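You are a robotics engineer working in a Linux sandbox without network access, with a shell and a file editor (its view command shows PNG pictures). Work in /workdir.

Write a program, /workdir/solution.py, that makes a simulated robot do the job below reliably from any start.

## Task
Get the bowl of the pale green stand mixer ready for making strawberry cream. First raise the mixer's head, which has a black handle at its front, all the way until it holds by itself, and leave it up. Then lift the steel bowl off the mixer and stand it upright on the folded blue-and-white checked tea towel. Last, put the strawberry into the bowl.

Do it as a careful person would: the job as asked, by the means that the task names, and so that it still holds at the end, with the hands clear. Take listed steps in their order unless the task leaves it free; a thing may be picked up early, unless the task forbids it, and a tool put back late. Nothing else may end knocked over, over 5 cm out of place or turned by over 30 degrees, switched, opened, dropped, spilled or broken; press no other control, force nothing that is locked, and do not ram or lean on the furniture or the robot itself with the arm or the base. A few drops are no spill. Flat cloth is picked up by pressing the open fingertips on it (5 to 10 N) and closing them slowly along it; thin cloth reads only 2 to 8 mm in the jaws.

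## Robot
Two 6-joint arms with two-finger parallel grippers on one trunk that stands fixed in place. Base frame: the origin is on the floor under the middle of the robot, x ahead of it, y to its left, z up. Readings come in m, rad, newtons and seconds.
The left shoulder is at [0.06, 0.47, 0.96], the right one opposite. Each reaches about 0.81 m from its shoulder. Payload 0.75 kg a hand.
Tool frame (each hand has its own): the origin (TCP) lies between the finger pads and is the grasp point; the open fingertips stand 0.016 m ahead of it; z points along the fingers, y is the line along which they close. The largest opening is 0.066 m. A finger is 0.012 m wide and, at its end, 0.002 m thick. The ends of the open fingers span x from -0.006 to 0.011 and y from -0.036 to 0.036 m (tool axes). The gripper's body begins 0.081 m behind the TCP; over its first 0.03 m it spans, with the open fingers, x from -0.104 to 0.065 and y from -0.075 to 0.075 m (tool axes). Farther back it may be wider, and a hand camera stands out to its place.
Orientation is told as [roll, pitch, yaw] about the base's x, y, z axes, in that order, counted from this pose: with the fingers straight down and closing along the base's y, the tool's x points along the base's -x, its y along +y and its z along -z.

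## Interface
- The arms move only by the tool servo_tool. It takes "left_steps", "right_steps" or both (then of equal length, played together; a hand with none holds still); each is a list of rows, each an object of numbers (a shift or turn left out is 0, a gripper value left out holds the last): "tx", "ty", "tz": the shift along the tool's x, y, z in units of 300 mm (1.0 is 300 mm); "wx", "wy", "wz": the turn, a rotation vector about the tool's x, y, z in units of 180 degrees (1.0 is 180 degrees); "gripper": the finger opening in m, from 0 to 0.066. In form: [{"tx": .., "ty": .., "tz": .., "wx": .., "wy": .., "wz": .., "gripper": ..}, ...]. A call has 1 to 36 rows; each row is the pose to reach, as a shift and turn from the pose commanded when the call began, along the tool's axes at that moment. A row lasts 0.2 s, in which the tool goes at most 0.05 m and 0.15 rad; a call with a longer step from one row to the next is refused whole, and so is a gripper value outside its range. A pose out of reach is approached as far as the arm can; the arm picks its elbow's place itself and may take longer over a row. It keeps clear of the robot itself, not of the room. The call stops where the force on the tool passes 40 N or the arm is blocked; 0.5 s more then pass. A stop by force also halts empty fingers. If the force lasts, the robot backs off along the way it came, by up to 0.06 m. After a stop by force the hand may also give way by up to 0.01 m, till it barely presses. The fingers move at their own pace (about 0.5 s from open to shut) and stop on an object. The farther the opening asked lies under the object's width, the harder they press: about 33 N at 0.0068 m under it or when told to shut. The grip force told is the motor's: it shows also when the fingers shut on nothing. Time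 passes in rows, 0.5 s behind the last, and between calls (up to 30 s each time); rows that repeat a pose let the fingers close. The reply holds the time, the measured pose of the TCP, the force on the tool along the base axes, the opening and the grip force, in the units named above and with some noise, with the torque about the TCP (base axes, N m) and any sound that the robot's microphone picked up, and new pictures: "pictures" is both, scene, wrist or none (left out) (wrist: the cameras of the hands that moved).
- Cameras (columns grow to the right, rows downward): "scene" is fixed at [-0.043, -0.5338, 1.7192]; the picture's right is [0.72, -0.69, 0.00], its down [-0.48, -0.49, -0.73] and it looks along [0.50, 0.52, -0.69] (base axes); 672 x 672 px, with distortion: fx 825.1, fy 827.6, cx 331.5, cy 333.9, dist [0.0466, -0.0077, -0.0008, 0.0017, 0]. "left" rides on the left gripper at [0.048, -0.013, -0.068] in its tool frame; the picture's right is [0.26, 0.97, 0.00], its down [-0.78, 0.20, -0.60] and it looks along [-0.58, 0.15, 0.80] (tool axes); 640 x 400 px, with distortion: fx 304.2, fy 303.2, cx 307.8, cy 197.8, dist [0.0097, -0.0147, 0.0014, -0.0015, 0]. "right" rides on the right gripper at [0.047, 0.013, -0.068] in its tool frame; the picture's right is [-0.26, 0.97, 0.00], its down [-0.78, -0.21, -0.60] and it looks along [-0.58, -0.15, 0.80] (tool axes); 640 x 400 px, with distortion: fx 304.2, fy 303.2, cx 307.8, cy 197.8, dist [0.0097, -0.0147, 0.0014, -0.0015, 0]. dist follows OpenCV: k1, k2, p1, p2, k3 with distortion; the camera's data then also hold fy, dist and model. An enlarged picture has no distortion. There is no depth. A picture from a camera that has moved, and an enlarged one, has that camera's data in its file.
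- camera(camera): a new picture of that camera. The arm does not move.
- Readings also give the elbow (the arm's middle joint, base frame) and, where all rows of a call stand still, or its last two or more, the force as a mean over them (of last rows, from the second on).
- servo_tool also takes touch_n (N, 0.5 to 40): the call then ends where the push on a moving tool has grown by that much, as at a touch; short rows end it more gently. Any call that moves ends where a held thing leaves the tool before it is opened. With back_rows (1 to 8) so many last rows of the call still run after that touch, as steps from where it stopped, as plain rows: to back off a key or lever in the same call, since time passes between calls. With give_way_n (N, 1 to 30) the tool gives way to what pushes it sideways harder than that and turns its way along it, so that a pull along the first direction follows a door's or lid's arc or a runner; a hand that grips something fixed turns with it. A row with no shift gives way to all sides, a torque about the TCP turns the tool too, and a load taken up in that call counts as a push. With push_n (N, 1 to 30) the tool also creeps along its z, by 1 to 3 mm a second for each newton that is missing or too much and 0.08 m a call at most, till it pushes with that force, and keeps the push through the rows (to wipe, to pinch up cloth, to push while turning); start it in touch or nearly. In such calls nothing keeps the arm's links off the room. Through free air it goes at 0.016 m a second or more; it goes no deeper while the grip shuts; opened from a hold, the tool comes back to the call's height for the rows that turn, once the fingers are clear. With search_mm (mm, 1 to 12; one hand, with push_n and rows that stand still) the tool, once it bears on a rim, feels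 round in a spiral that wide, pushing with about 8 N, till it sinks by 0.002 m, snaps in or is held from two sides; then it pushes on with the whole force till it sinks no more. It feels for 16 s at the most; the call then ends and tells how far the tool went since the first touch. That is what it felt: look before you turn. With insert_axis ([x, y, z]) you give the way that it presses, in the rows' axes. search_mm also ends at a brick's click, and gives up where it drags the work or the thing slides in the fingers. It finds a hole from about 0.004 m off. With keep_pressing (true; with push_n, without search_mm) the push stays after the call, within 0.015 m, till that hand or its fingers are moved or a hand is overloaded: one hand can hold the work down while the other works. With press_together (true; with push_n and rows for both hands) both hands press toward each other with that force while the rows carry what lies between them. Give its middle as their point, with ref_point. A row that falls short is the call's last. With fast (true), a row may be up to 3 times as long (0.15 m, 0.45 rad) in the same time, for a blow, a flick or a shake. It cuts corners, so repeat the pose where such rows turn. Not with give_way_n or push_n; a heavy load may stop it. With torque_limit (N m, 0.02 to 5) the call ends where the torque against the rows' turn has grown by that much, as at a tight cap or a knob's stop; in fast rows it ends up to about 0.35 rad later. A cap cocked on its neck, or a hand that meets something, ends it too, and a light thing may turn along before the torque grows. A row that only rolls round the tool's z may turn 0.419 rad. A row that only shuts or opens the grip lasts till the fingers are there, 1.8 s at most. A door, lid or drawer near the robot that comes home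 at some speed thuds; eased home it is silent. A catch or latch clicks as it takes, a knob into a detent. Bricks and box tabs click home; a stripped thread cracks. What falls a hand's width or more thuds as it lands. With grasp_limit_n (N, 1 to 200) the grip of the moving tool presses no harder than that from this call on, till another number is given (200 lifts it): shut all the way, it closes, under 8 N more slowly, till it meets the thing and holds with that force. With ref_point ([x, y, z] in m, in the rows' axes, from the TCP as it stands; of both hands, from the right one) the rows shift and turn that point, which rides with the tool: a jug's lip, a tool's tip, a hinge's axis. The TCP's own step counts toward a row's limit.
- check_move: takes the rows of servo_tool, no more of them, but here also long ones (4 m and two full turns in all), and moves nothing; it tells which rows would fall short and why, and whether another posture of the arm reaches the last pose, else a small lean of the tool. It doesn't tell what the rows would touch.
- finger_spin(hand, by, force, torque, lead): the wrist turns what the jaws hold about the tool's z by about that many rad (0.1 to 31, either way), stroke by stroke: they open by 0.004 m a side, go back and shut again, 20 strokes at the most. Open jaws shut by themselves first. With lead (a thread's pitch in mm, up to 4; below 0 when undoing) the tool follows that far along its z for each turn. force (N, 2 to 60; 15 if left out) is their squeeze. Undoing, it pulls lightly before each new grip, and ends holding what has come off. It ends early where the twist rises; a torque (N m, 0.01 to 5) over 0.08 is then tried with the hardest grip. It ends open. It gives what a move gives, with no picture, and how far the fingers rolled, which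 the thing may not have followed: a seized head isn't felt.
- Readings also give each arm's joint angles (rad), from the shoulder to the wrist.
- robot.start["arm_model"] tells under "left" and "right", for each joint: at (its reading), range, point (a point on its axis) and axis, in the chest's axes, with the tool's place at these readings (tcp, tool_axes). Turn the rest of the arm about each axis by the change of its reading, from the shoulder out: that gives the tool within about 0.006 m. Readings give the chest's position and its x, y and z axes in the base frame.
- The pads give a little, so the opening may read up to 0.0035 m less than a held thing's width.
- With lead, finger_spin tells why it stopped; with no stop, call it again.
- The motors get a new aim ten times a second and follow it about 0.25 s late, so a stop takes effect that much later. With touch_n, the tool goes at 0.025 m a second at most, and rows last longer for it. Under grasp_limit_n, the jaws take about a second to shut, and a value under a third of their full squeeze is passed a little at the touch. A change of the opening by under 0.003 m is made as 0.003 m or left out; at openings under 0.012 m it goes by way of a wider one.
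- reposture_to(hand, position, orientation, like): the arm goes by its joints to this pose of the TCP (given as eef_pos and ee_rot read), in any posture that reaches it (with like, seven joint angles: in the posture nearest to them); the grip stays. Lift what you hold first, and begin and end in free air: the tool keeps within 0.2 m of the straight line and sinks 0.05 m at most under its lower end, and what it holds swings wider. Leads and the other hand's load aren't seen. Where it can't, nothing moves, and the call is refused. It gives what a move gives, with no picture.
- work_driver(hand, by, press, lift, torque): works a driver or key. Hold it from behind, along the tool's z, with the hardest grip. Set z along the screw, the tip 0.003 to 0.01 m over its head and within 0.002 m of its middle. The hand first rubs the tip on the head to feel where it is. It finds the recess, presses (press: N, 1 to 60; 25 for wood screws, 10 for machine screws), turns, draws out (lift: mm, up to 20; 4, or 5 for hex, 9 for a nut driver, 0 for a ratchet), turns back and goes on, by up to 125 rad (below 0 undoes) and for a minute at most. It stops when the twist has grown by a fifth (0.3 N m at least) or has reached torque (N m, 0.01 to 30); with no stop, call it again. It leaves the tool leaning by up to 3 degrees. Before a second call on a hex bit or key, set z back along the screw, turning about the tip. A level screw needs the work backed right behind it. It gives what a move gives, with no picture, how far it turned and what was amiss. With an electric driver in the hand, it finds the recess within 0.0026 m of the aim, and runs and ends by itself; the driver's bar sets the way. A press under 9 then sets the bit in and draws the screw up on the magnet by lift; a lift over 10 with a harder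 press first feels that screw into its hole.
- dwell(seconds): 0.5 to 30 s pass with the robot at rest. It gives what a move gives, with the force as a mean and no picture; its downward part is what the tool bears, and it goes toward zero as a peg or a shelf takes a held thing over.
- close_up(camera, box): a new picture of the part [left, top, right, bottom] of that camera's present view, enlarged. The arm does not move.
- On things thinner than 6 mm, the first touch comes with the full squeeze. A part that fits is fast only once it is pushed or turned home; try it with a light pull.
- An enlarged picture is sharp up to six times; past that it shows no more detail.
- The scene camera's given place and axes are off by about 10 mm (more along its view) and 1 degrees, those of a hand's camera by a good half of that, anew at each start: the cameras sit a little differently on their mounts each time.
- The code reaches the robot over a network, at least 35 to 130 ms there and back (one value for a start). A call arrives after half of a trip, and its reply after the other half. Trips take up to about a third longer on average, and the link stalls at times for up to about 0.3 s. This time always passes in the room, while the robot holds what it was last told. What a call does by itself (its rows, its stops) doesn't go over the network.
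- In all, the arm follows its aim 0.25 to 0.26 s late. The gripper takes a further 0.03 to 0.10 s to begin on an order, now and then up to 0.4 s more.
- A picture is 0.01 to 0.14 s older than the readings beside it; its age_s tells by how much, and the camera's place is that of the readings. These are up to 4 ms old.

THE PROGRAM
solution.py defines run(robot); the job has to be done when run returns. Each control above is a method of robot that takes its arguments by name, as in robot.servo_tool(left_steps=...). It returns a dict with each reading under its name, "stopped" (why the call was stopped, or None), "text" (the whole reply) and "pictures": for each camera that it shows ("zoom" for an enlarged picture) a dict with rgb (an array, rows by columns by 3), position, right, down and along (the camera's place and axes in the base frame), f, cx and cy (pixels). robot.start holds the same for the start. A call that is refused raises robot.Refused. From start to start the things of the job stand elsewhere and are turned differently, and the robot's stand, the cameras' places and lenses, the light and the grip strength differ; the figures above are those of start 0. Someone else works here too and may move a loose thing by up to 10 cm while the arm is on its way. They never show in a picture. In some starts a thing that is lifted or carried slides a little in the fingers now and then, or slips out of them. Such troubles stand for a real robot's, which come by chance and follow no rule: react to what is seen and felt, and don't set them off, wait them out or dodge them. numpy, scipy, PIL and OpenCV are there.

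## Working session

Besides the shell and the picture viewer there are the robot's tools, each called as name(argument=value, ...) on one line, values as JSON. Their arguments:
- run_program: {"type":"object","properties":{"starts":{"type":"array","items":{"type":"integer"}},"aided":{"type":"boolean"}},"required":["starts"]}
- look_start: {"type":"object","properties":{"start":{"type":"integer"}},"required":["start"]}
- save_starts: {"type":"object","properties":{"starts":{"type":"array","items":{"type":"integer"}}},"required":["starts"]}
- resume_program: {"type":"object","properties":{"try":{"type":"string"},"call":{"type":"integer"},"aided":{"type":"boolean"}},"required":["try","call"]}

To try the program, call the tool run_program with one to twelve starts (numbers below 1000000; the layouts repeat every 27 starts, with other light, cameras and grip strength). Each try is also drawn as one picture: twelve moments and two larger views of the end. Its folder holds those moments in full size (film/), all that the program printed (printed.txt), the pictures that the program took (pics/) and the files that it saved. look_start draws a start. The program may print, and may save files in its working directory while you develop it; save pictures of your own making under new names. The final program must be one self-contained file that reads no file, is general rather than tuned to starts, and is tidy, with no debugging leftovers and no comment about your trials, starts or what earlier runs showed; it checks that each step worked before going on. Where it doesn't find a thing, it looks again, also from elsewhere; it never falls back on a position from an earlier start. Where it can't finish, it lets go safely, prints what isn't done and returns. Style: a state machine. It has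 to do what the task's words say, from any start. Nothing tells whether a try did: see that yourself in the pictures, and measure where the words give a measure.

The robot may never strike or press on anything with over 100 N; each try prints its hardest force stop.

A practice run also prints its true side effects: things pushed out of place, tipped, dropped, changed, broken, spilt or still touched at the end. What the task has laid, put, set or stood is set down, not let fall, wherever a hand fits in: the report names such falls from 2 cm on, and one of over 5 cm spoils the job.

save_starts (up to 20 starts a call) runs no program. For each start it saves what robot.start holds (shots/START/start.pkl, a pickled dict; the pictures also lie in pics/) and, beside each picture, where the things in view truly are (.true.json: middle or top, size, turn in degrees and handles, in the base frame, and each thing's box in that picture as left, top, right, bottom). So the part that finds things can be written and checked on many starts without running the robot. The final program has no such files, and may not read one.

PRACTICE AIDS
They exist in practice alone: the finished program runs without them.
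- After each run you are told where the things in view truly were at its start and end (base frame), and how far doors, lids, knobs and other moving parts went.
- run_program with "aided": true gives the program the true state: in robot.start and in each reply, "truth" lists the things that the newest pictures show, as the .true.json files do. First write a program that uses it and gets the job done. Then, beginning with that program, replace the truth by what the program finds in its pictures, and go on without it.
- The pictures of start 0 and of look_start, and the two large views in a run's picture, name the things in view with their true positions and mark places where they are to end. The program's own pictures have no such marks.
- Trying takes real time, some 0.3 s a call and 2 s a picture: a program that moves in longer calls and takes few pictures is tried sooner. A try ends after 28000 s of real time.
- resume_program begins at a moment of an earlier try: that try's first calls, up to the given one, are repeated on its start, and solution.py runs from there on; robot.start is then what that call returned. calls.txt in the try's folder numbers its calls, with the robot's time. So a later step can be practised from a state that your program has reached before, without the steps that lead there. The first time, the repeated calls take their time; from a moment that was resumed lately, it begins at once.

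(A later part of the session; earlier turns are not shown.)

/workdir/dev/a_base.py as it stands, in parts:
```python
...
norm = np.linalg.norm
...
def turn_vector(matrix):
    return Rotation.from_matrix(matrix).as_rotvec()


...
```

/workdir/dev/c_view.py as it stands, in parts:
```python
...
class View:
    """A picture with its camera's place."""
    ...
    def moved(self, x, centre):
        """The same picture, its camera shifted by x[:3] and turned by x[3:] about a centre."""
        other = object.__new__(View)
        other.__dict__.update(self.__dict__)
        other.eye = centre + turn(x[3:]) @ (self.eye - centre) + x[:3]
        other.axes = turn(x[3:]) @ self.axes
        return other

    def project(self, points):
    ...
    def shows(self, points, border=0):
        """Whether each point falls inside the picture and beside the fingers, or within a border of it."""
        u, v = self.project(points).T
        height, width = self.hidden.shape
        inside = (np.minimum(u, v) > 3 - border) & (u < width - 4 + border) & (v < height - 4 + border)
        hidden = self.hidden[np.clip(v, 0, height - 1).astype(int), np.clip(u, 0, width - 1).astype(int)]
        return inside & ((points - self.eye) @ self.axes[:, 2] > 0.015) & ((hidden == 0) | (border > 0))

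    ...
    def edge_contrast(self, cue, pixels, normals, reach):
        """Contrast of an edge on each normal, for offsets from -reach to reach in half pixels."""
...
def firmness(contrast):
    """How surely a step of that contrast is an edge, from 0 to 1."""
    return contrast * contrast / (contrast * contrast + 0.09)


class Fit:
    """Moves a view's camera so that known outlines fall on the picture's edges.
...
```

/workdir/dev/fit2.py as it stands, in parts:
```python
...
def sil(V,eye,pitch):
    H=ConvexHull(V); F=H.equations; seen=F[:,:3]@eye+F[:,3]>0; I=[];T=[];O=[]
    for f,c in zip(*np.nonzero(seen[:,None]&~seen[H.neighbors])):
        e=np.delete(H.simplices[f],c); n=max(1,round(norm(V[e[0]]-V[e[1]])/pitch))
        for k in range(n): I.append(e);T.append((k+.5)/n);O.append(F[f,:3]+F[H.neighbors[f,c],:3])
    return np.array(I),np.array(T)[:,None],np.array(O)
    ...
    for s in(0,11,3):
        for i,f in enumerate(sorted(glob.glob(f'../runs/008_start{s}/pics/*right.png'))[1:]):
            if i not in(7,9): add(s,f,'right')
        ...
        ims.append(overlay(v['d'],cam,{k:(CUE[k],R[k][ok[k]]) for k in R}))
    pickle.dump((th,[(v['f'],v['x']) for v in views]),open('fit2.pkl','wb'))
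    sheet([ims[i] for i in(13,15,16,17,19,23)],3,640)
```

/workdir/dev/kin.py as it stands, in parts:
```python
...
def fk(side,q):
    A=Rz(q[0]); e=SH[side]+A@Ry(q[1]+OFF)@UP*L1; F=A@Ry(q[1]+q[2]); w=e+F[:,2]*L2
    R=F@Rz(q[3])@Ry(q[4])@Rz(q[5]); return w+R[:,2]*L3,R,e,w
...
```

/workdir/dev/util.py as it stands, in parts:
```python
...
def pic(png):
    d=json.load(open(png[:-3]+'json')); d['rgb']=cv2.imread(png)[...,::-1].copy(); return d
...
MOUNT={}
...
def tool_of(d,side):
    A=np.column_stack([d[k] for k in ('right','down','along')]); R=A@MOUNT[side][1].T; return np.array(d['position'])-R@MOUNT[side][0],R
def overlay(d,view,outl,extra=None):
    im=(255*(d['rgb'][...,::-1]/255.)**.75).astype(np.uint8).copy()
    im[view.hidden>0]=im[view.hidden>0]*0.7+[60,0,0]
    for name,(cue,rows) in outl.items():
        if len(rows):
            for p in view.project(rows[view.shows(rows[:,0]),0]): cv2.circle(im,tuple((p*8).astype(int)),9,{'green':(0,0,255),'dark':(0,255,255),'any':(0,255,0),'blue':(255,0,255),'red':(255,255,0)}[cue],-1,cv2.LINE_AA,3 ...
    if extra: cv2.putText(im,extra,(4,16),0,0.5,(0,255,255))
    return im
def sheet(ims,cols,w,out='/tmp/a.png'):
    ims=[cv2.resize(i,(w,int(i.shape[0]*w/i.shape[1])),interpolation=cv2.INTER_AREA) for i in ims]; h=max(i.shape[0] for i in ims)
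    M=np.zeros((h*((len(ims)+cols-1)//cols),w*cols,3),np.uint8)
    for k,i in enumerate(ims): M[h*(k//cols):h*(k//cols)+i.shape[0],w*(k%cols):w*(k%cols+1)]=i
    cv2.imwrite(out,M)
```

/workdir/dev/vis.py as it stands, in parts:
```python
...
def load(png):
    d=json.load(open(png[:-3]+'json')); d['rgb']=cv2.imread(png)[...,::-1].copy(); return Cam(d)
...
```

View /tmp/a.png

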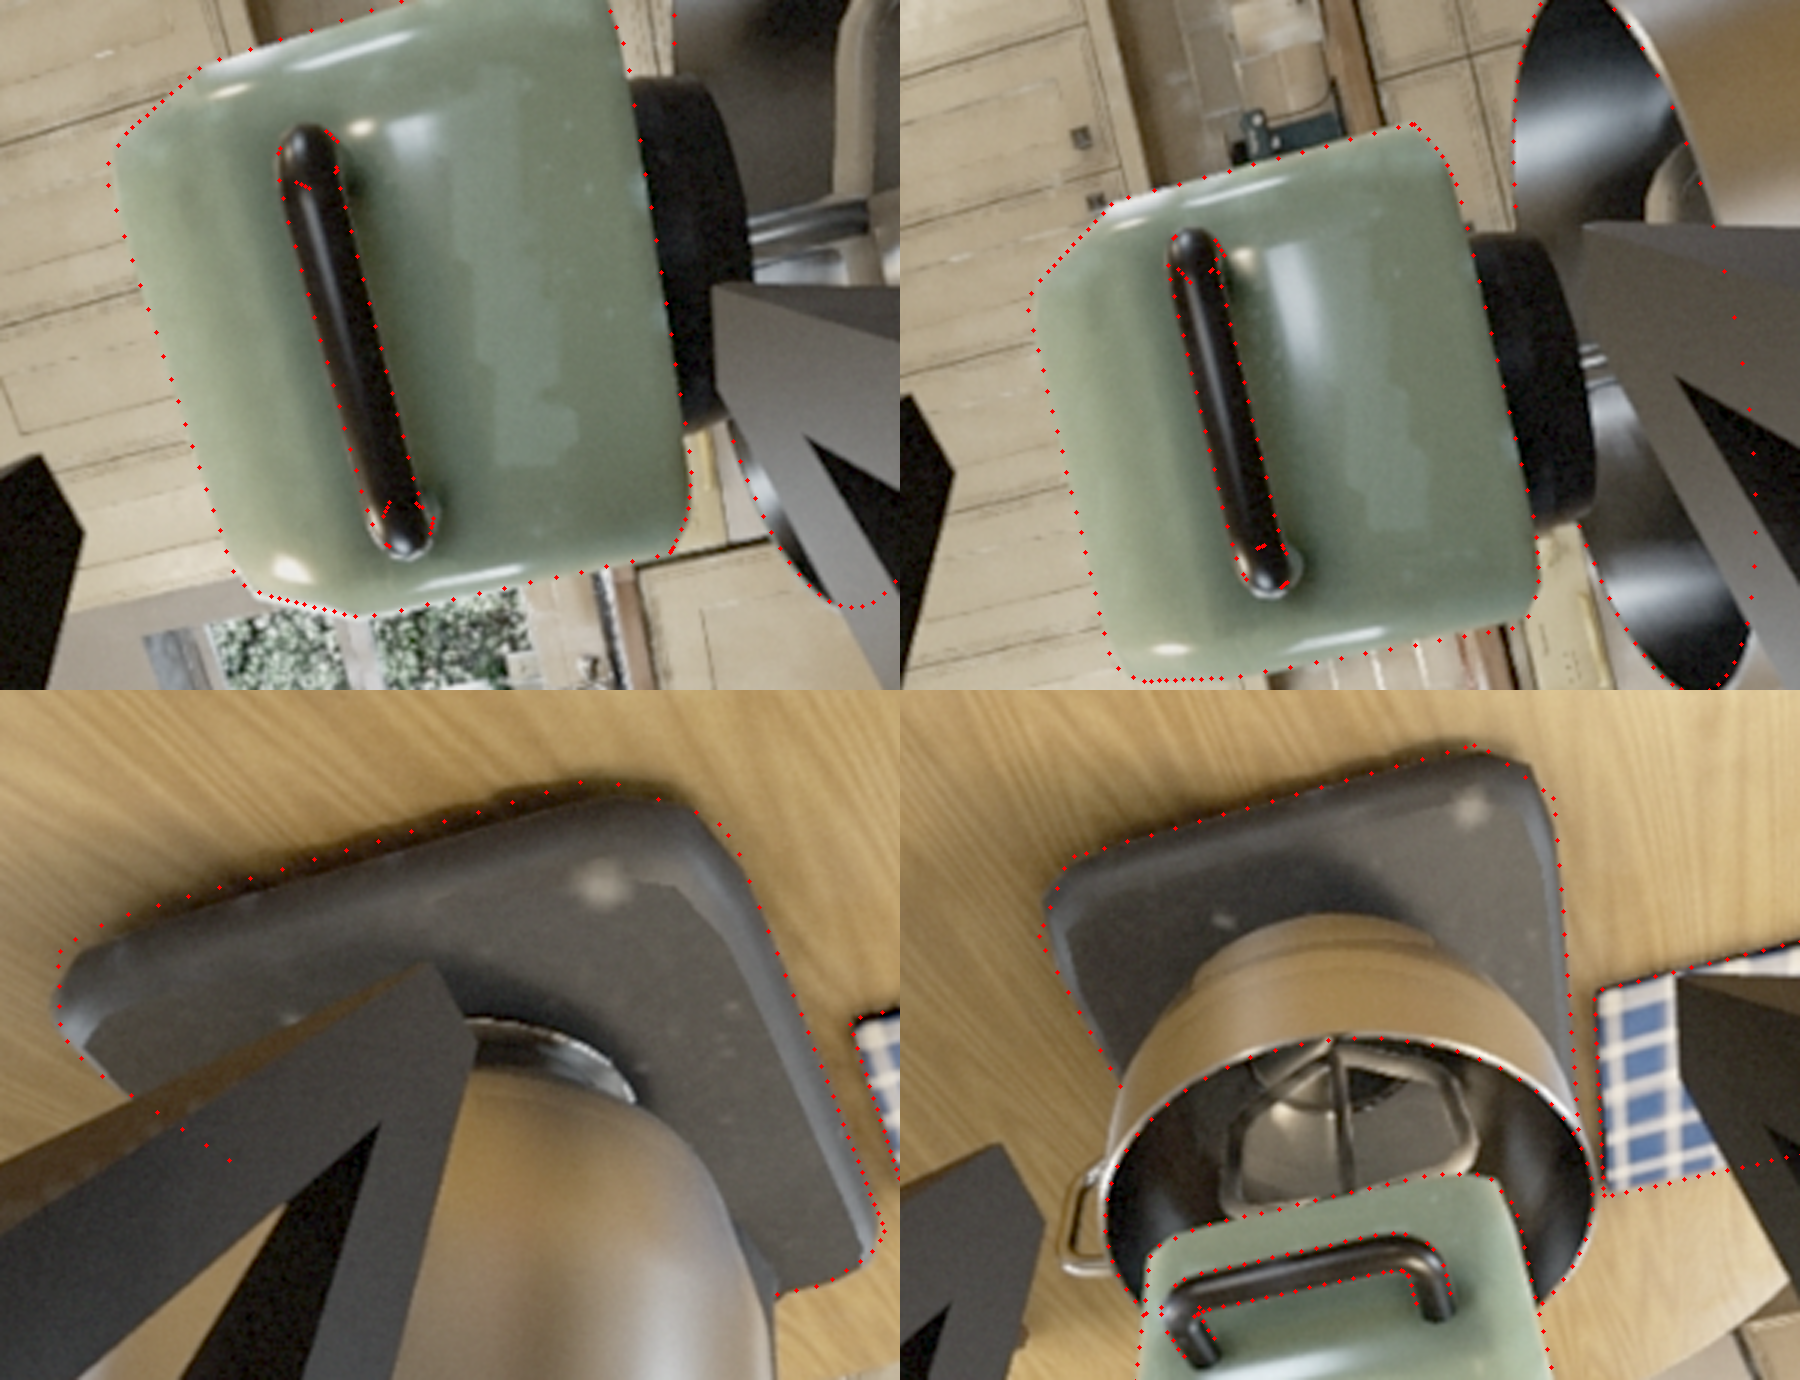

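```bash
cd /workdir/dev; grep -o 'q=\[.*\]' ../runs/008_start0/printed.txt | head -30; cat e5.py | head -60
```

```text
def run(robot):
    import json
    T=truth(robot.start); H=T['stand mixer head']; h=np.array(H['handles'][0]); pv=np.array(H['pivot'])
    u=unit((h-pv)*[1,1,0]); ax=np.cross(u,UP)
    a=Arm(robot,'right'); a.verbose=False; log=[]; cmd=[a.p,a.R]; qc=a.q.copy()
    def go(q,n=None,hold=0,**kw):
        nonlocal qc
        TT=[fk('right',qc+(q-qc)*k/200)[:2] for k in range(201)]; P=[];last=TT[0]
        for i in range(1,201):
            if i==200 or np.linalg.norm(TT[i+1][0]-last[0])>0.03 or np.linalg.norm(lg(last[1].T@TT[i+1][1]))>0.11: P.append(TT[i]); last=TT[i]
        a.p,a.R=cmd; r=a.play(P+[P[-1]]*hold,**kw); cmd[:]=P[-1]; 
        log.append(dict(dq=(q-qc).tolist(),qc=q.tolist(),q=a.q.tolist(),p=a.p.tolist(),R=a.R.tolist(),F=a.F.tolist(),M=a.M.tolist(),stop=r['stopped'],hold=hold,pic=bool(kw))); qc=q.copy()
    rng=np.random.default_rng(1)
    R=inplane('right',h,0,ax,-1); z=R[:,2]
    poses=[(h-z*0.14+UP*0.08,rv(R[:,1]*0.45)@R),(h-z*0.10+UP*0.0,rv(R[:,1]*0.3)@R),(h-z*0.08,R),(h-z*0.12+UP*0.1,frame(-u*0.7-UP*0.7,ax)),(h-z*0.12+UP*0.1,frame(-u*0.2-UP,ax)),(np.array([.40,-.15,.95]),frame(-u*0.3-UP,ax))]
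    for p,R in poses:
        q=ik('right',p,R,qc)
        if q is None: print('no ik'); continue
        go(q,pictures='wrist'); go(q,hold=3)
        for k in range(4): go(q+rng.choice([-1,1],6)*rng.uniform(0.01,0.07,6))
        go(q,pictures='wrist')
    json.dump(log,open('log.json','w'))
```

```bash
cd /workdir/dev; cat > an8.py <<'E'
from util import *
import kin
from scipy.optimize import least_squares
th,L=pickle.load(open('fit2.pkl','rb'))
D=[]
for s in(0,11,3):
    log=[l for l in json.load(open(glob.glob(f'../runs/008_start{s}/**/log.json',recursive=True)[0])) if l['pic']]
    for f,x in L:
        if f'008_start{s}/' in f:
            p,R=tool_of(pic(f),'right'); l=min(log,key=lambda l:norm(np.array(l['p'])-p)); D.append((s,np.array(l['q']),p,R,x,np.array(l['q'])-l['qc']))
def grav(q):
    def U(q):
        p,R,e,w=kin.fk('right',q); return 0.8*(e[2]+.96)/2+0.9*(e[2]+w[2])/2+0.4*w[2]+0.9*(p[2]-R[2,2]*.11)
    return -9.81*np.array([(U(q+e*1e-5)-U(q))/1e-5 for e in np.eye(6)])
def jac(q):
    p,R,_,_=kin.fk('right',q); return np.column_stack([np.r_[kin.fk('right',q+e*1e-5)[0]-p,turn_vector(kin.fk('right',q+e*1e-5)[1]@R.T)]/1e-5 for e in np.eye(6)])
for d in D: print(d[0],d[1].round(2),(d[4][:3]*1e3).round(1),np.degrees(d[4][3:]).round(1),grav(d[1]).round(1))
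for name,sq,smr,sg in(('joints+mount',.03,.01,0),('+grav',.03,.01,.01),('+grav,free tool rot',.03,.05,.01),('tool only',1e-5,.05,0)):
    def res(z):
        out=[];C=z[36:42]
        for s,q,p,R,x,_ in D:
            k=(0,11,3).index(s)*12; dq=z[k:k+6]+C*grav(q); m=z[k+6:k+12]
            out.append((jac(q)@dq+np.r_[R@m[:3],R@m[3:]]-x)/np.array([.002]*3+[.008]*3))
        return np.r_[np.ravel(out),z[:36]/np.tile([sq]*6+[.006]*3+[smr]*3,3),C/(sg+1e-7)]
    r=least_squares(res,np.zeros(42)); E=r.fun[:len(D)*6].reshape(-1,6)*np.array([2]*3+[np.degrees(.008)]*3)
    print(name,'rms',np.sqrt((E**2).mean(0)).round(1),'C',r.x[36:].round(4))
    for k in range(3): print('   dq',np.degrees(r.x[k*12:k*12+6]).round(1),'mount',(r.x[k*12+6:k*12+9]*1e3).round(1),np.degrees(r.x[k*12+9:k*12+12]).round(1))
    if name=='+grav': print(E.round(1))
E
python an8.py
```

```text
0 [ 0.9  -0.14  2.22 -2.04  0.9   0.67] [-10.9   0.7 -12. ] [0.3 3.1 0.3] [-0.   5.5  5.1  0.5 -0.5 -0. ]
0 [ 0.91 -0.15  2.24 -2.05  0.88  0.68] [-11.5   1.2 -11.4] [0.1 3.4 0.6] [-0.   5.4  5.   0.5 -0.5 -0. ]
0 [ 0.79  0.1   2.26 -2.48  0.9   1.12] [-10.5  -6.6 -12.4] [-0.5  3.4 -0.4] [-0.   6.6  4.3  0.3 -0.7 -0. ]
0 [ 0.78  0.13  2.26 -2.49  0.92  1.13] [-10.4  -6.2 -12.7] [-0.4  3.3 -0.8] [-0.   6.7  4.2  0.3 -0.7 -0. ]
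0 [ 0.59  0.13  2.25 -0.   -0.77 -1.58] [-8.5 -8.9  6.5] [ 1.9 -1.6 -2.3] [-0.   6.8  4.4 -0.   0.8 -0. ]
0 [ 0.58  0.14  2.25  0.   -0.79 -1.59] [ -8.5 -10.    6.7] [ 1.8 -1.7 -2.5] [-0.   6.9  4.3  0.   0.8 -0. ]
0 [ 0.51 -0.08  1.64  0.25  0.87 -0.37] [-2.7  1.1 10.9] [ 3.  -1.4 -0.5] [-0.   6.5  5.7 -0.1  0.5 -0. ]
0 [ 0.57  0.3   0.93  0.04  1.73 -0.21] [-3.   6.6  4.9] [ 3.4 -1.   0.5] [-0.   8.7  5.  -0.   0.1 -0. ]
0 [ 0.75  0.26  1.67  0.    0.96 -0.04] [-3.7  6.   3.5] [ 3.6 -1.  -0.7] [-0.   8.5  5.  -0.   0.2 -0. ]
0 [ 0.74  0.23  1.66  0.01  0.96 -0.04] [-5.5  4.6  5. ] [ 3.6 -0.9 -0.6] [-0.   8.3  5.1 -0.   0.2 -0. ]
11 [ 0.81 -0.1   2.18 -2.05  0.89  0.68] [-3.6 -0.9 -5.5] [ 0.5  2.  -0.6] [-0.   5.8  5.1  0.5 -0.5 -0. ]
11 [ 0.81 -0.11  2.19 -2.05  0.87  0.68] [-3.  -2.7 -6.2] [0.4 1.9 0.2] [-0.   5.8  5.1  0.5 -0.5 -0. ]
11 [ 0.7   0.13  2.21 -2.49  0.89  1.11] [-3.  -5.1 -6.4] [ 0.1  1.6 -0.8] [-0.   6.9  4.4  0.3 -0.7 -0. ]
11 [ 0.69  0.17  2.21 -2.49  0.9   1.12] [-3.5 -4.4 -6.3] [ 0.1  1.5 -1.2] [-0.   7.   4.3  0.3 -0.7 -0. ]
11 [ 0.51  0.16  2.2  -0.01 -0.76 -1.57] [-3.9 -4.5  5.5] [ 1.4 -1.8 -2.4] [-0.   7.1  4.4 -0.   0.8 -0. ]
11 [ 0.5   0.18  2.21 -0.   -0.78 -1.58] [-3.1 -6.4  5.7] [ 1.3 -1.6 -2.2] [-0.   7.2  4.3 -0.   0.8 -0. ]
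11 [ 0.4  -0.02  1.57  0.34  0.91 -0.51] [ 1.6  2.3 12.5] [ 2.2 -1.3  0.1] [-0.   7.   5.6 -0.2  0.5 -0. ]
11 [ 0.48  0.36  0.82  0.06  1.77 -0.29] [-0.3  6.7  4. ] [ 2.7 -0.5  1.4] [-0.   9.1  4.9 -0.   0.1 -0. ]
11 [ 0.75  0.26  1.66  0.    0.96 -0.04] [1.6 9.8 3.2] [ 3.1 -0.2  0.2] [-0.   8.5  5.  -0.   0.2 -0. ]
11 [ 0.75  0.22  1.66  0.    0.96 -0.04] [0.5 9.3 4.6] [ 3.  -0.2  0.3] [-0.   8.3  5.1 -0.   0.2 -0. ]
3 [ 0.96 -0.29  2.36 -1.98  0.96  0.63] [-3.8 28.7  2.5] [-1.9 -2.1  3.6] [-0.   4.3  5.   0.5 -0.5 -0. ]
3 [ 0.96 -0.29  2.38 -2.    0.94  0.64] [-3.1 23.2  1.4] [-0.5 -1.9  5.2] [-0.   4.3  5.   0.5 -0.5 -0. ]
3 [ 0.81 -0.02  2.42 -2.46  0.96  1.13] [-11.7  39.8  -4.4] [-1.5 -0.8  1.4] [-0.   5.5  4.1  0.3 -0.7 -0. ]
3 [ 0.79  0.    2.43 -2.48  0.97  1.14] [-7.  30.5 -5.4] [-1.7 -0.9  5.1] [-0.   5.6  4.   0.3 -0.7 -0. ]
3 [ 0.58  0.    2.42  0.01 -0.84 -1.58] [-14.5  32.1  -3. ] [-1.5 -2.   3.3] [-0.   5.7  4.2  0.   0.8 -0. ]
3 [ 0.57  0.01  2.43  0.   -0.83 -1.58] [-14.7  32.6  -3.6] [-1.7 -2.2  2.9] [-0.   5.7  4.1  0.   0.8 -0. ]
3 [ 0.46 -0.23  1.79  0.29  0.88 -0.42] [ 3.5 14.1 -2.7] [-3.1 -2.6  0.5] [-0.   5.4  5.7 -0.2  0.5 -0. ]
3 [ 0.55  0.1   1.2   0.04  1.65 -0.23] [ 5.2 10.2 -7.2] [-3.  -2.7 -0.2] [-0.   7.4  5.1 -0.   0.1 -0. ]
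3 [ 0.75  0.23  1.67  0.    0.95 -0.04] [ 2.7 14.2 -8.3] [-2.1 -3.5  1.9] [-0.   8.3  5.1 -0.   0.2 -0. ]
3 [ 0.75  0.22  1.67  0.01  0.95 -0.04] [ 4.3 15.5 -7.8] [-2.3 -3.4  2. ] [-0.   8.3  5.1 -0.   0.2 -0. ]
joints+mount rms [1.4 2.2 1.9 0.4 0.3 0.7] C [ 0.  0. -0. -0. -0.  0.]
   dq [-0.1 -1.4  1.8  2.3 -2.7 -0.4] mount [-2.8  0.3 -3.6] [ 0.1 -0.1 -0. ]
   dq [-0.3 -0.8  0.7  2.4 -1.5 -1.1] mount [-4.4  0.6 -1. ] [ 0.3 -0.2 -0.1]
   dq [ 1.7 -0.7  1.  -3.5 -1.1  0.4] mount [-11.7   3.6   9.4] [0.5 0.5 0. ]
+grav rms [1.4 2.3 1.4 0.4 0.3 0.7] C [-0.      0.0018 -0.0016 -0.0015 -0.0022  0.    ]
   dq [-0.1 -2.1  2.2  2.1 -2.8 -0.4] mount [-2.5  1.  -3.9] [-0. -0. -0.]
   dq [-0.3 -1.6  1.1  2.3 -1.5 -1. ] mount [-4.1  1.4 -1.2] [ 0.1 -0.1 -0.1]
   dq [ 1.7 -1.3  1.4 -3.7 -1.2  0.4] mount [-11.6   4.6   9.3] [0.3 0.5 0.1]
[[ 1.5 -2.4 -0.8 -0.1  0.1  0.7]
 [ 1.8 -3.3 -1.5  0.1 -0.2  0.3]
 [ 0.8 -0.2 -0.4  0.2  0.1 -0.1]
 [ 0.5 -0.8  0.1  0.   0.2  0.2]
 [ 0.5 -1.   1.6  0.3  0.2  0.6]
 [ 0.4  0.1  1.4  0.3  0.2  0.8]
 [-0.7  1.5 -0.3 -0.2  0.1  0. ]
 [ 2.3  2.5  1.  -0.6  0.2  0.5]
 [ 0.9  0.1  2.8 -0.7  0.6  0.2]
 [ 2.6  1.4  1.7 -0.7  0.5  0.2]
 [ 0.7 -0.4 -1.  -0.1 -0.   0.4]
 [-0.2  1.4 -0.2  0.   0.  -0.4]
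 [ 0.3  0.5  0.3 -0.2  0.2 -0.4]
 [ 0.7 -0.2  0.1 -0.2  0.3 -0. ]
 [ 2.1 -1.7  1.4 -0.1  0.4  0.6]
 [ 1.3  0.1  1.1 -0.   0.2  0.4]
 [-1.1  2.5 -0.7  0.2 -0.1 -0.2]
 [ 1.6  2.6  1.2 -0.2 -0.2  0.1]
 [-0.9 -1.8  2.3 -0.6  0.2 -0.2]
 [-0.  -1.4  1.3 -0.5  0.1 -0.3]
 [ 1.8 -1.2 -1.7  0.4 -0.2  0.2]
 [ 0.5  4.4 -1.3 -1.  -0.3 -1.3]
 [ 4.3 -8.4 -0.3 -0.1 -0.1  2.9]
 [-0.3  0.9  0.2  0.1  0.1 -0.8]
 [-0.5 -1.1  1.3  0.6 -0.2  0.6]
 [-0.1 -1.5  1.6  0.8  0.1  1. ]
 [ 0.7  0.3  2.6 -0.   0.4  0.2]
 [ 1.5  1.9 -0.7 -0.1  0.4  0.3]
 [ 1.1  0.6  2.1 -0.4  0.9  0.3]
 [-0.4 -0.8  1.6 -0.3  0.7  0.2]]
+grav,free tool rot rms [1.4 2.3 1.4 0.4 0.3 0.7] C [ 0.      0.0017 -0.0018 -0.0014 -0.0014  0.    ]
   dq [-0.1 -2.   2.3  2.2 -2.7 -0.1] mount [-2.5  0.9 -3.8] [ 0.  -0.  -0.3]
   dq [-0.3 -1.5  1.1  2.4 -1.5 -0.3] mount [-4.2  1.1 -1.2] [ 0.2 -0.2 -0.9]
   dq [ 1.7 -1.3  1.5 -3.7 -1.2  0.1] mount [-11.4   4.4   9.3] [0.4 0.6 0.4]
tool only rms [5.1 5.9 6.6 1.5 1.6 1.5] C [-0. -0.  0.  0. -0.  0.]
   dq [-0. -0. -0.  0. -0.  0.] mount [-0.6  5.9 -9. ] [-1.4 -0.8  0.7]
   dq [-0. -0. -0.  0. -0.  0.] mount [-1.5  3.1 -4. ] [-0.9 -0.2  0.3]
   dq [ 0.  0.  0. -0.  0. -0.] mount [-23.    3.7   5.2] [ 2.  -2.2 -2.1]
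```

```bash
cd /workdir/dev; cat > t3.py <<'E'
from util import *
A={'left':[],'right':[]}; ims=[]
for s in range(40):
    S=pickle.load(open(f'../shots/{s}/start.pkl','rb'))
    for k in A:
        R=Rotation.from_euler('xyz',S[k+'_ee_rot']).as_matrix()@np.diag([-1,1,-1]); v=View(S['pictures'][k]); A[k].append(np.r_[R.T@(v.eye-S[k+'_eef_pos'])*1e3,np.degrees(turn_vector(MOUNT[k][1].T@R.T@v.axes)),v.focal,v.centre])
        if s in(0,1,3,6,11,14): ims.append((255*(S['pictures'][k]['rgb'][...,::-1]/255.)**.6).astype(np.uint8))
for k in A: print(k,np.mean(A[k],0).round(1),np.std(A[k],0).round(1))
print(S.keys(),S['pictures']['left'].keys(),S['left_eef_pos'],S['left_ee_rot'],S['left_joint angles'],S['pictures']['left']['position'],S['pictures']['left']['right']);print(S['arm_model']['left'])
sheet(ims,4,480)
E
rm -f /tmp/a.png; python t3.py
```

```text
left [ 47.6 -12.6 -68.6  -0.1  -0.   -0.1 304.2 303.2 307.8 197.8] [0.4 0.4 0.2 0.1 0.1 0.1 0.  0.  0.  0. ]
right [ 47.4  12.5 -67.9  -0.1   0.1   0.  304.2 303.2 307.8 197.8] [1.  1.2 0.2 0.1 0.1 0.1 0.  0.  0.  0. ]
dict_keys(['stopped', 'text', 't', 'left_eef_pos', 'left_ee_rot', 'left_wrist_force', 'left_moment', 'left_width', 'left_grasp_force', 'left_joint angles', 'left_elbow', 'right_eef_pos', 'right_ee_rot', 'right_wrist_force', 'right_moment', 'right_width', 'right_grasp_force', 'right_joint angles', 'right_elbow', 'chest position', 'chest axes', 'pictures', 'arm_model']) dict_keys(['position', 'right', 'down', 'along', 'f', 'cx', 'cy', 'fy', 'dist', 'model', 'age_s', 'rgb']) [0.3001, 0.4696, 1.1579] [0.002, 0.007, -0.002] [0.002, -0.337, 0.0, 1.587, -0.002, 1.901, -0.002] [0.2525 0.4571 1.227 ] [-0.2554  0.9668  0.0037]
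{'at': [0.00157, -0.33667, 0.0, 1.58581, -0.00157, 1.90084, -0.00087], 'range': [[-3.05433, 3.05433], [-1.81514, 1.22173], [0.0, 0.0], [0.03491, 3.10669], [-3.05433, 3.05433], [-1.8326, 2.19911], [-3.05433, 3.05433]], 'point': [[0.06, 0.47, -0.048], [0.06, 0.47, 0.0], [0.06, 0.47, 0.0], [0.0171, 0.4701, 0.3028], [0.2069, 0.4698, 0.366], [0.3017, 0.4696, 0.3976], [0.3009, 0.4698, 0.2929]], 'axis': [[0.0, 0.0, -1.0], [0.0016, 1.0, 0.0], [0.0, 0.0, 0.0], [0.0016, 1.0, 0.0], [-0.9488, 0.0015, -0.316], [0.0011, 1.0, 0.0014], [0.0086, -0.0015, 1.0]], 'slides': [False, False, False, False, False, False, False], 'tcp': [0.3001, 0.4699, 0.1979], 'tool_axes': [[-1.0, 0.0013, 0.0078], [0.0013, 1.0, 0.0014], [-0.0078, 0.0015, -1.0]]}
```

View /tmp/a.png

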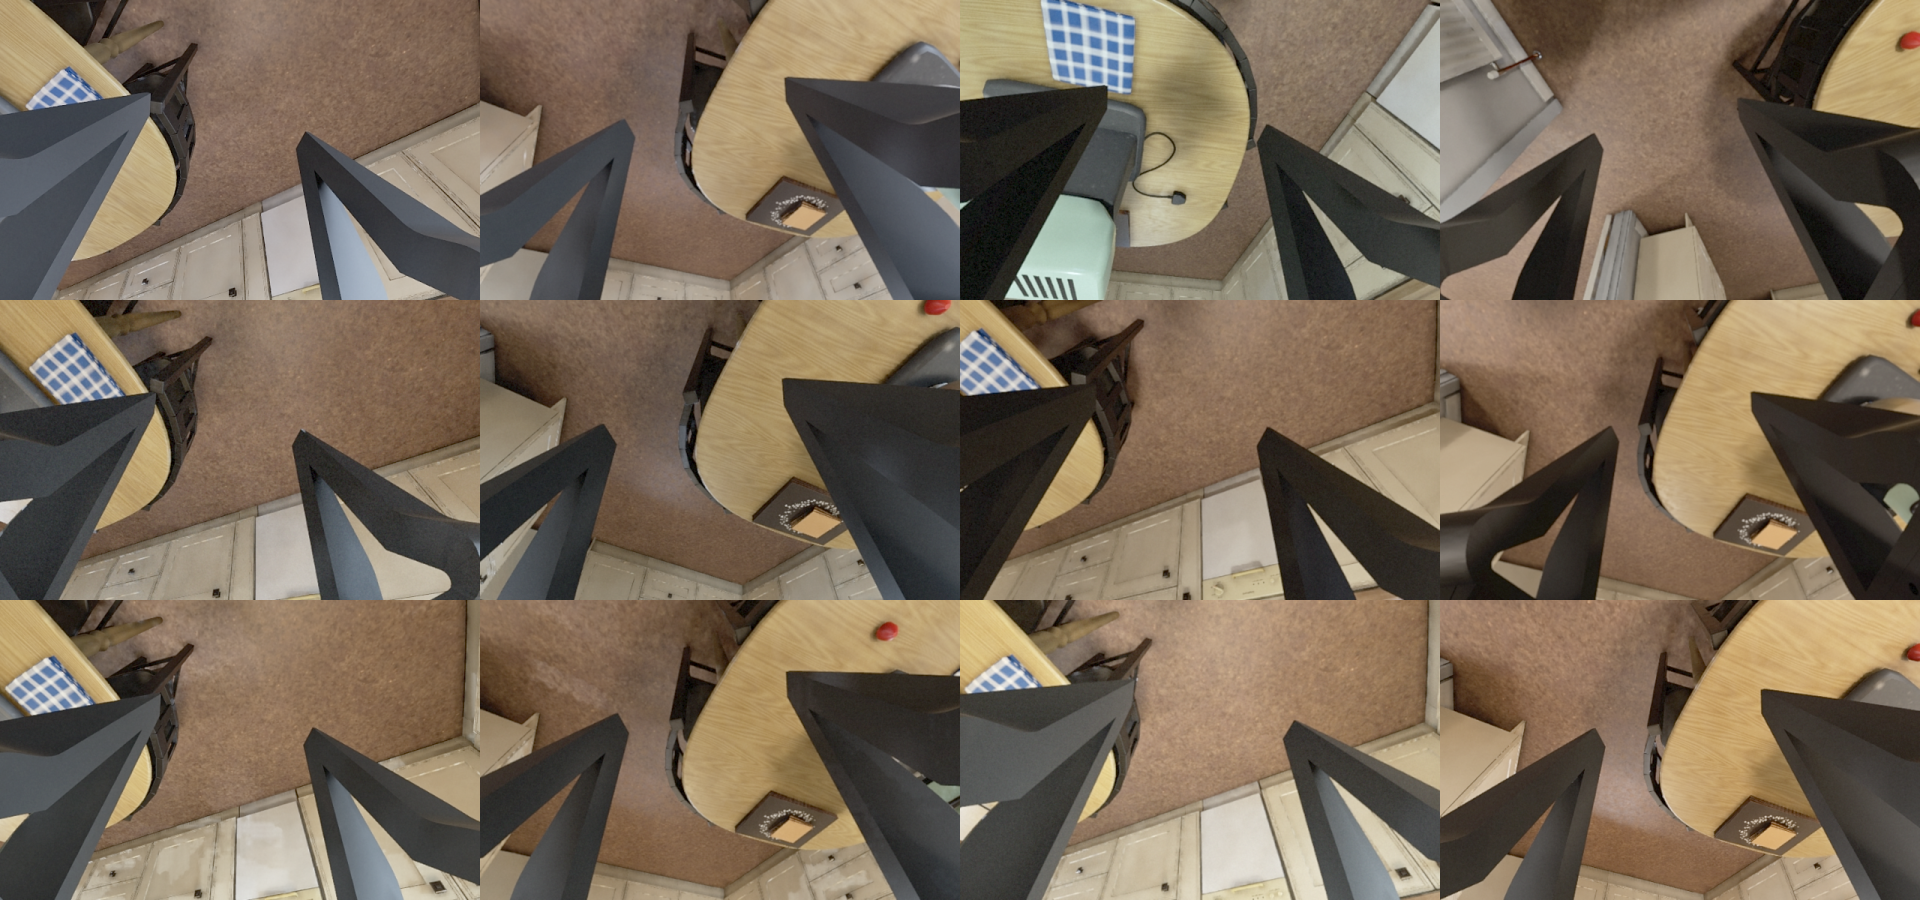

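```bash
cd /workdir/dev; cat > fit3.py <<'E'
from util import *
from fit2 import sil
V0=np.array([(-.003,0,.016),(.009,0,.016),(-.003,.002,.016),(.009,.002,.016),(-.027,.006,-.045),(.028,.006,-.045),(-.012,.03,-.045),(.016,.03,-.045)])
def rows(V,eye,st=None):
    out=[];S=[]
    for k,sg in enumerate((1,-1)):
        W=(V+[0,.033,0])*[1,sg,1]; I,T,O=st[k] if st else sil(W,eye,.003); S.append((I,T,O)); a,b=W[I[:,0]],W[I[:,1]]
        out.append(np.stack([a+(b-a)*T,(b-a)/norm(b-a,axis=1,keepdims=True),O],1))
    return np.vstack(out),S
views=[]; pri=np.array([.005]*3+[.009]*3)
for s in range(40):
    S=pickle.load(open(f'../shots/{s}/start.pkl','rb'))
    for k in('left','right'):
        d=dict(S['pictures'][k]); d['position']=MOUNT[k][0]; d['right'],d['down'],d['along']=MOUNT[k][1].T; v=View(d)
        def outl(x): r=rows(V0,x.eye)[0]; return dict(f=('any',r[r[:,0,2]>-.028]))
        fit=Fit(v,outl,np.diag(pri),v.eye); views.append(dict(v=v,x=fit.x,d=d,k=k,s=s))
V=V0.copy(); nt=V.size
for rc in(20,16,14,12,10,8,8,6,5,4,4,3,3):
    N=nt+6*len(views); H=np.zeros((N,N)); g=np.zeros(N); stat=[]
    for i,v in enumerate(views):
        cam=v['v'].moved(v['x'],v['v'].eye); r,st=rows(V,cam.eye); ok=cam.shows(r[:,0])&(r[:,0,2]>-.028); r=r[ok]
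        px=cam.project(r[:,0]); n=(cam.project(r[:,0]+1e-4*r[:,1])-px)[:,::-1]*[1,-1]; n*=np.sign(((cam.project(r[:,0]+1e-4*r[:,2])-px)*n).sum(1))[:,None]; n/=norm(n,axis=1,keepdims=True)+1e-12
        raw=cam.edge_contrast('any',px,n,rc); off=np.arange(-2*rc,2*rc+1)/2; peak=firmness(raw.max(1)); near=np.abs(off-off[(raw*(1-.02*np.abs(off))).argmax(1)][:,None])<=2
        w=near*np.maximum(raw-.6*raw.max(1)[:,None],0)+1e-9; miss=w@off/w.sum(1)
        f=lambda V,x:(v['v'].moved(x,v['v'].eye).project(rows(V,None,st)[0][ok,0])*n).sum(1)
        f0=f(V,v['x']); J=np.column_stack([(f(V+e.reshape(-1,3)*1e-5,v['x'])-f0)/1e-5 for e in np.eye(nt)]+[(f(V,v['x']+e*1e-5)-f0)/1e-5 for e in np.eye(6)])
        w=.3*peak*(peak>.4)/(1+(miss/(rc/3))**2); idx=np.r_[np.arange(nt),nt+6*i+np.arange(6)]
        H[np.ix_(idx,idx)]+=J.T@(J*w[:,None]); g[idx]+=J.T@(w*miss); j=idx[nt:]; H[j,j]+=1/pri**2; g[j]-=v['x']/pri**2; stat.append(((np.abs(miss)<1.2)&(peak>.4)).mean())
    sd=np.tile([.004,.004,.00005],8); sd[[1,4]]=.0002; j=np.arange(nt); H[j,j]+=1/sd**2; g[j]-=(V-V0).ravel()/sd**2; d=np.linalg.solve(H,g); V=V+d[:nt].reshape(-1,3)
    for i,v in enumerate(views): v['x']=v['x']+d[nt+6*i:nt+6*i+6]
    print(rc,np.percentile(stat,[5,25,50,90]).round(2))
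print((V*1e3).round(1))
for k in('left','right'):
    X=np.array([v['x'] for v in views if v['k']==k]); print(k,(X.mean(0)*1e3).round(1),(X.std(0)*1e3).round(1))
for s in(0,11,3): print(s,(views[2*s+1]['x']*1e3).round(1))
ims=[]
for i in(0,1,6,7):
    v=views[i]; cam=v['v'].moved(v['x'],v['v'].eye); r=rows(V,cam.eye)[0]; ims.append(overlay(v['d'],cam,dict(f=('any',r))))
sheet(ims,2,800)
E
rm -f /tmp/a.png; time python fit3.py
```

```text
20 [0.42 0.54 0.59 0.67]
16 [0.55 0.78 0.84 0.91]
14 [0.63 0.9  0.93 0.97]
12 [0.64 0.9  0.94 0.99]
10 [0.62 0.91 0.95 0.99]
8 [0.62 0.92 0.96 0.99]
8 [0.62 0.92 0.96 0.99]
6 [0.64 0.93 0.96 0.99]
5 [0.63 0.93 0.96 0.99]
4 [0.64 0.93 0.96 0.99]
4 [0.64 0.94 0.96 0.99]
3 [0.67 0.94 0.97 0.99]
3 [0.66 0.94 0.97 0.99]
[[ -1.3  -0.1  16. ]
 [  8.4  -0.   16. ]
 [ -3.    2.   16. ]
 [  8.4   1.6  16. ]
 [-22.6   5.5 -45. ]
 [ 21.7  24.2 -45. ]
 [-12.   30.  -45. ]
 [ 20.4  28.1 -45. ]]
left [-0.3  0.8  1.5  0.8  1.  -2. ] [4.7 3.6 5.4 2.8 4.  5.2]
right [ 0.2 -0.8 -0.6  0.2 -0.8 -0. ] [5.3 4.3 5.9 5.1 4.8 6.4]
0 [-3.1 -0.3 -0.8 -6.6 -3.4  7. ]
11 [-6.9 -0.2  2.2 -0.3 -1.3 -4.9]
3 [-7.4  3.   9.  -3.1 -1.1  3.2]
real	0m13.744s
user	0m12.430s
sys	0m2.245s
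```

View /tmp/a.png

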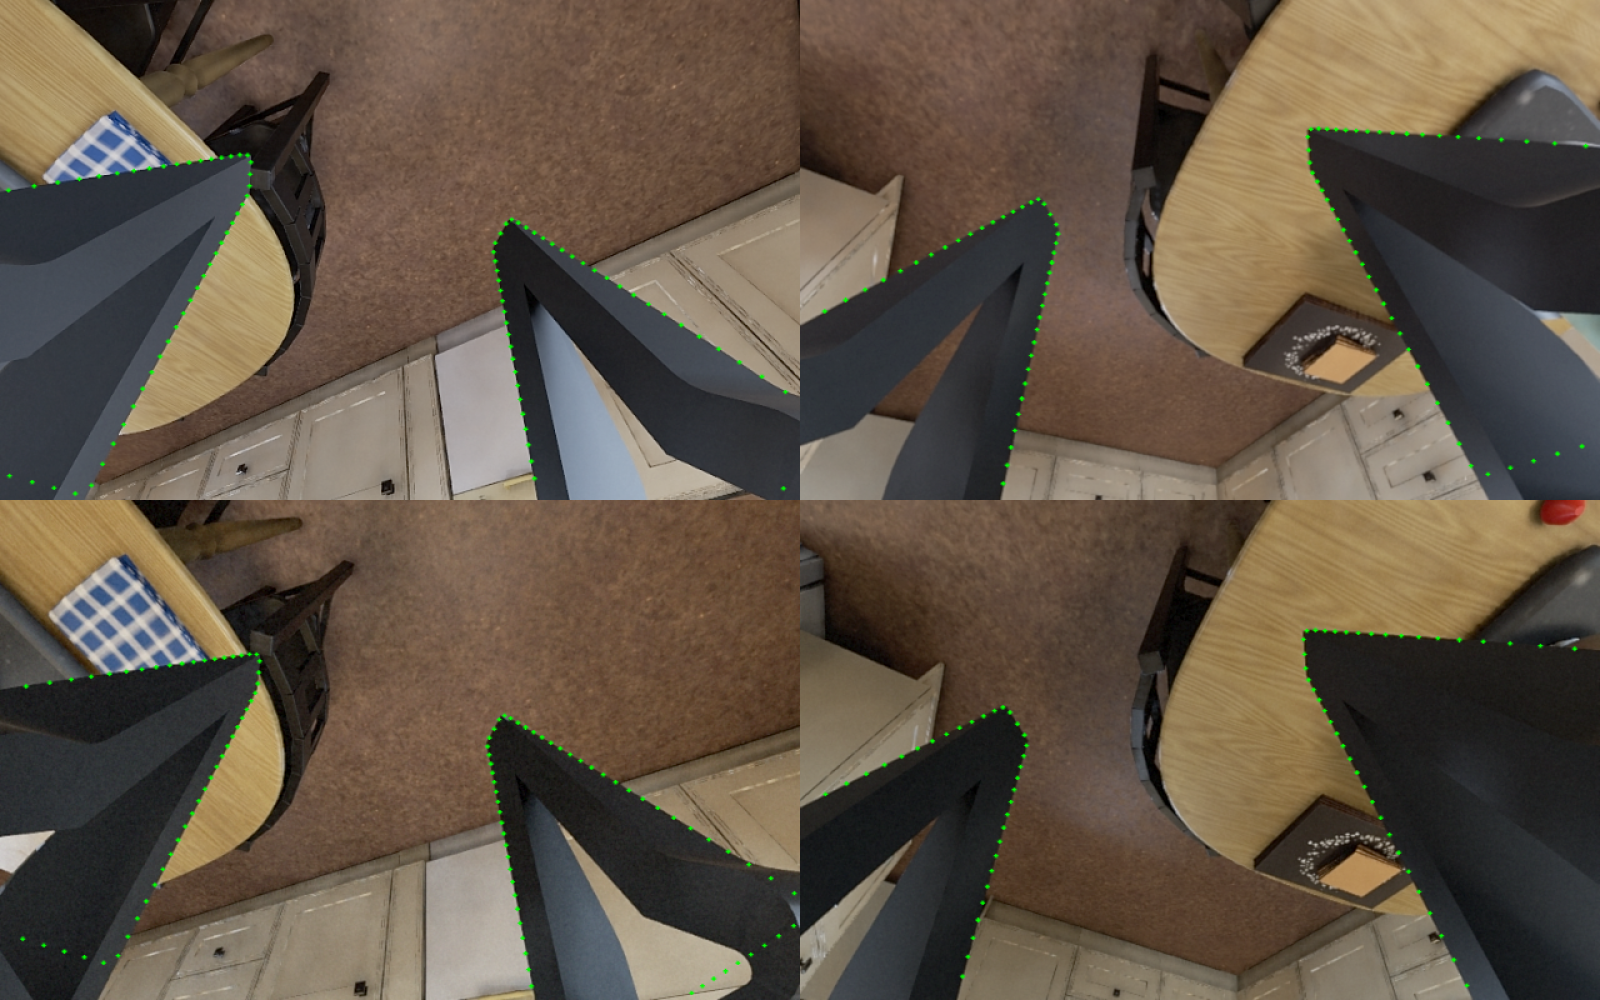

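```bash
cd /workdir/dev; cat > an9.py <<'E'
from util import *
import kin
def grav(q):
    def U(q):
        p,R,e,w=kin.fk('right',q); return 0.8*(e[2]+.96)/2+0.9*(e[2]+w[2])/2+0.4*w[2]+0.9*(p[2]-R[2,2]*.11)
    return -9.81*np.array([(U(q+e*1e-5)-U(q))/1e-5 for e in np.eye(6)])
for s in(0,11,3):
    log=json.load(open(glob.glob(f'../runs/008_start{s}/**/log.json',recursive=True)[0]))
    E=np.array([np.array(l['q'])-l['qc'] for l in log]); D=np.array([l['dq'] for l in log]); G=np.array([grav(np.array(l['q'])) for l in log])
    print('start',s,[l['stop'] for l in log if l['stop']])
    for j in range(6):
        ok=np.abs(D[:,j])>(.04 if j==1 else .02); A=np.c_[np.ones(len(E)),-np.sign(D[:,j]),G[:,j],-np.sign(D[:,j])*np.abs(G[:,j])][ok]; c=np.linalg.solve(A.T@A+np.eye(4)*1e-2,A.T@E[ok,j]); c2=np.linalg.lstsq(A[:,:2],E[ok,j],rcond=None)[0]
        print(j,ok.sum(),'simple',(c2*1e3).round(1),'res',(np.std(E[ok,j]-A[:,:2]@c2)*1e3).round(1),' full',(c*1e3).round(2),'res',(np.std(E[ok,j]-A@c)*1e3).round(1))
    if s==0:
        for l,e,d in list(zip(log,E,D))[:22]: print((d*1e3).round().astype(int),(e*1e3).round(1),l['F'])
E
python an9.py
```

```text
start 0 []
0 30 simple [1.1 3.9] res 3.5  full [1.14 3.93 0.   0.  ] res 3.5
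1 23 simple [12.2 16.2] res 5.4  full [-15.29  10.29   3.86   0.96] res 3.4
2 25 simple [1.1 7.6] res 4.4  full [-19.14  -1.08   4.14   1.7 ] res 3.9
3 33 simple [-5.6  4.2] res 6.1  full [-6.87  2.91 15.71  6.59] res 4.9
4 27 simple [3.6 5.3] res 5.2  full [ 2.71  5.84  7.15 -1.09] res 3.6
5 28 simple [-2.   3.5] res 8.1  full [-1.97  3.53  0.    0.  ] res 8.1
[  906   196   638 -2040 -1008   684] [-7.4 -6.1 -6.3  2.9  3.7 -8.4] [0.6, 2.0, 5.4]
[0 0 0 0 0 0] [-2.4 -4.1 -5.3  2.9  3.7 -8.4] [1.2, 0.6, 5.4]
[-67  29  35  60 -35 -43] [ 2.5 -4.9 -3.7 -5.7  5.3 -5.4] [-0.7, 2.2, 4.1]
[ 37 -86  -7 -22  53  77] [-7.6 27.2  6.5 -2.3 -7.3 -4.5] [5.2, 2.4, -4.5]
[  57   18   41 -105  -72    8] [-4.2  5.  -7.1  8.6  5.2 -7.8] [2.8, 3.2, 3.6]
[ 14  22 -21  11   7  23] [ -4.4   0.8   8.3   2.5  -1.5 -16.4] [-4.9, -11.3, -1.7]
[-41  17 -47  57  47 -65] [ 1.6 -8.1 14.7 -9.1 -8.3 -3.4] [-7.3, -9.3, -1.6]
[-119  241   41 -449   16  451] [  1.5  -6.3  -6.6   8.7  -8.2 -16.1] [0.7, 3.3, 7.2]
[0 0 0 0 0 0] [  1.5  -6.3  -2.6  -0.3  -8.2 -11.1] [0.9, 2.5, 7.0]
[-14 -48  61  46  26 -60] [-0.8 32.2 -7.8 -8.9 -0.8  2.3] [10.0, 8.8, -4.9]
[ 33 108 -10  12  -4 119] [ -1.4  -4.5   5.4   9.4   3.3 -23.2] [-5.7, -7.2, 3.9]
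[ -81 -122  -89  -84  -32   -9] [ 0.1 26.3  9.7  7.1  2.2 -8.9] [-2.9, 0.7, -9.1]
[ 39 111 -20  94  29 -88] [-6.6 -9.7 17.7 -1.2 -5.2 -7.2] [-7.2, -10.1, 2.5]
[ 23 -48  58 -68 -19  39] [-8.5 26.7 -2.6  3.7  5.8 -7.1] [9.6, 8.7, -6.6]
[ -198    13   -19  2491 -1699 -2704] [ 2.9 13.2  4.7 -2.  17.2 -9.2] [-4.4, -2.9, -2.1]
[0 0 0 0 0 0] [  0.9  11.2   2.7   0.   12.2 -10.2] [-3.7, -1.6, -1.7]
[-11  50  65 -60  63  50] [ -1.6  -7.2 -10.4  -1.4  10.1  -5.8] [2.8, 2.2, 3.1]
[-48 -64  -6  79 -31 -79] [ 3.8 25.  -4.8 -0.9 15.7 -9.2] [5.3, 4.8, -6.6]
[ 50  40 -24 -36  15  -4] [-4.7 -0.5  4.5  0.4  2.2 -7.4] [-9.6, -8.5, 1.9]
[-52  22  23  47 -91  11] [ 2.  -6.7 -8.9 -0.5 15.9 -7.4] [2.5, 3.3, 6.5]
[ 62 -48 -59 -31  43  22] [ -6.1  29.2   5.7   5.    1.2 -16.2] [-1.6, -1.2, -10.6]
[ -85 -221 -619  261 1662 1197] [  4.1  20.9  15.6 -11.3  -6.1  -0.5] [-0.1, 1.2, -9.0]
start 11 []
0 30 simple [0.6 3.1] res 2.4  full [0.62 3.15 0.   0.  ] res 2.4
1 23 simple [14.3 16.8] res 3.7  full [-4.76  8.57  2.59  1.19] res 2.5
2 26 simple [-0.2  7.9] res 3.1  full [-10.11   5.49   2.04   0.47] res 3.0
3 33 simple [-5.   4.1] res 5.6  full [-6.11  3.03 16.76  4.51] res 4.0
4 27 simple [2.9 6.6] res 4.3  full [2.33 6.17 4.17 0.84] res 3.7
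5 28 simple [-1.8  5.3] res 5.8  full [-1.79  5.3   0.    0.  ] res 5.8
start 3 []
0 30 simple [1.8 3.6] res 4.9  full [1.84 3.63 0.   0.  ] res 4.9
1 23 simple [12.1 13.2] res 4.7  full [2.72 1.85 1.67 1.96] res 3.8
2 25 simple [1.6 7.7] res 5.2  full [-9.39 13.28  2.3  -1.2 ] res 5.0
3 33 simple [-4.3  2.3] res 7.1  full [-5.55  0.6  16.59  8.29] res 5.7
4 27 simple [1.7 4.5] res 5.2  full [ 1.36  4.59  2.26 -0.19] res 5.0
5 28 simple [-1.9  2.6] res 8.2  full [-1.87  2.58  0.    0.  ] res 8.2
```

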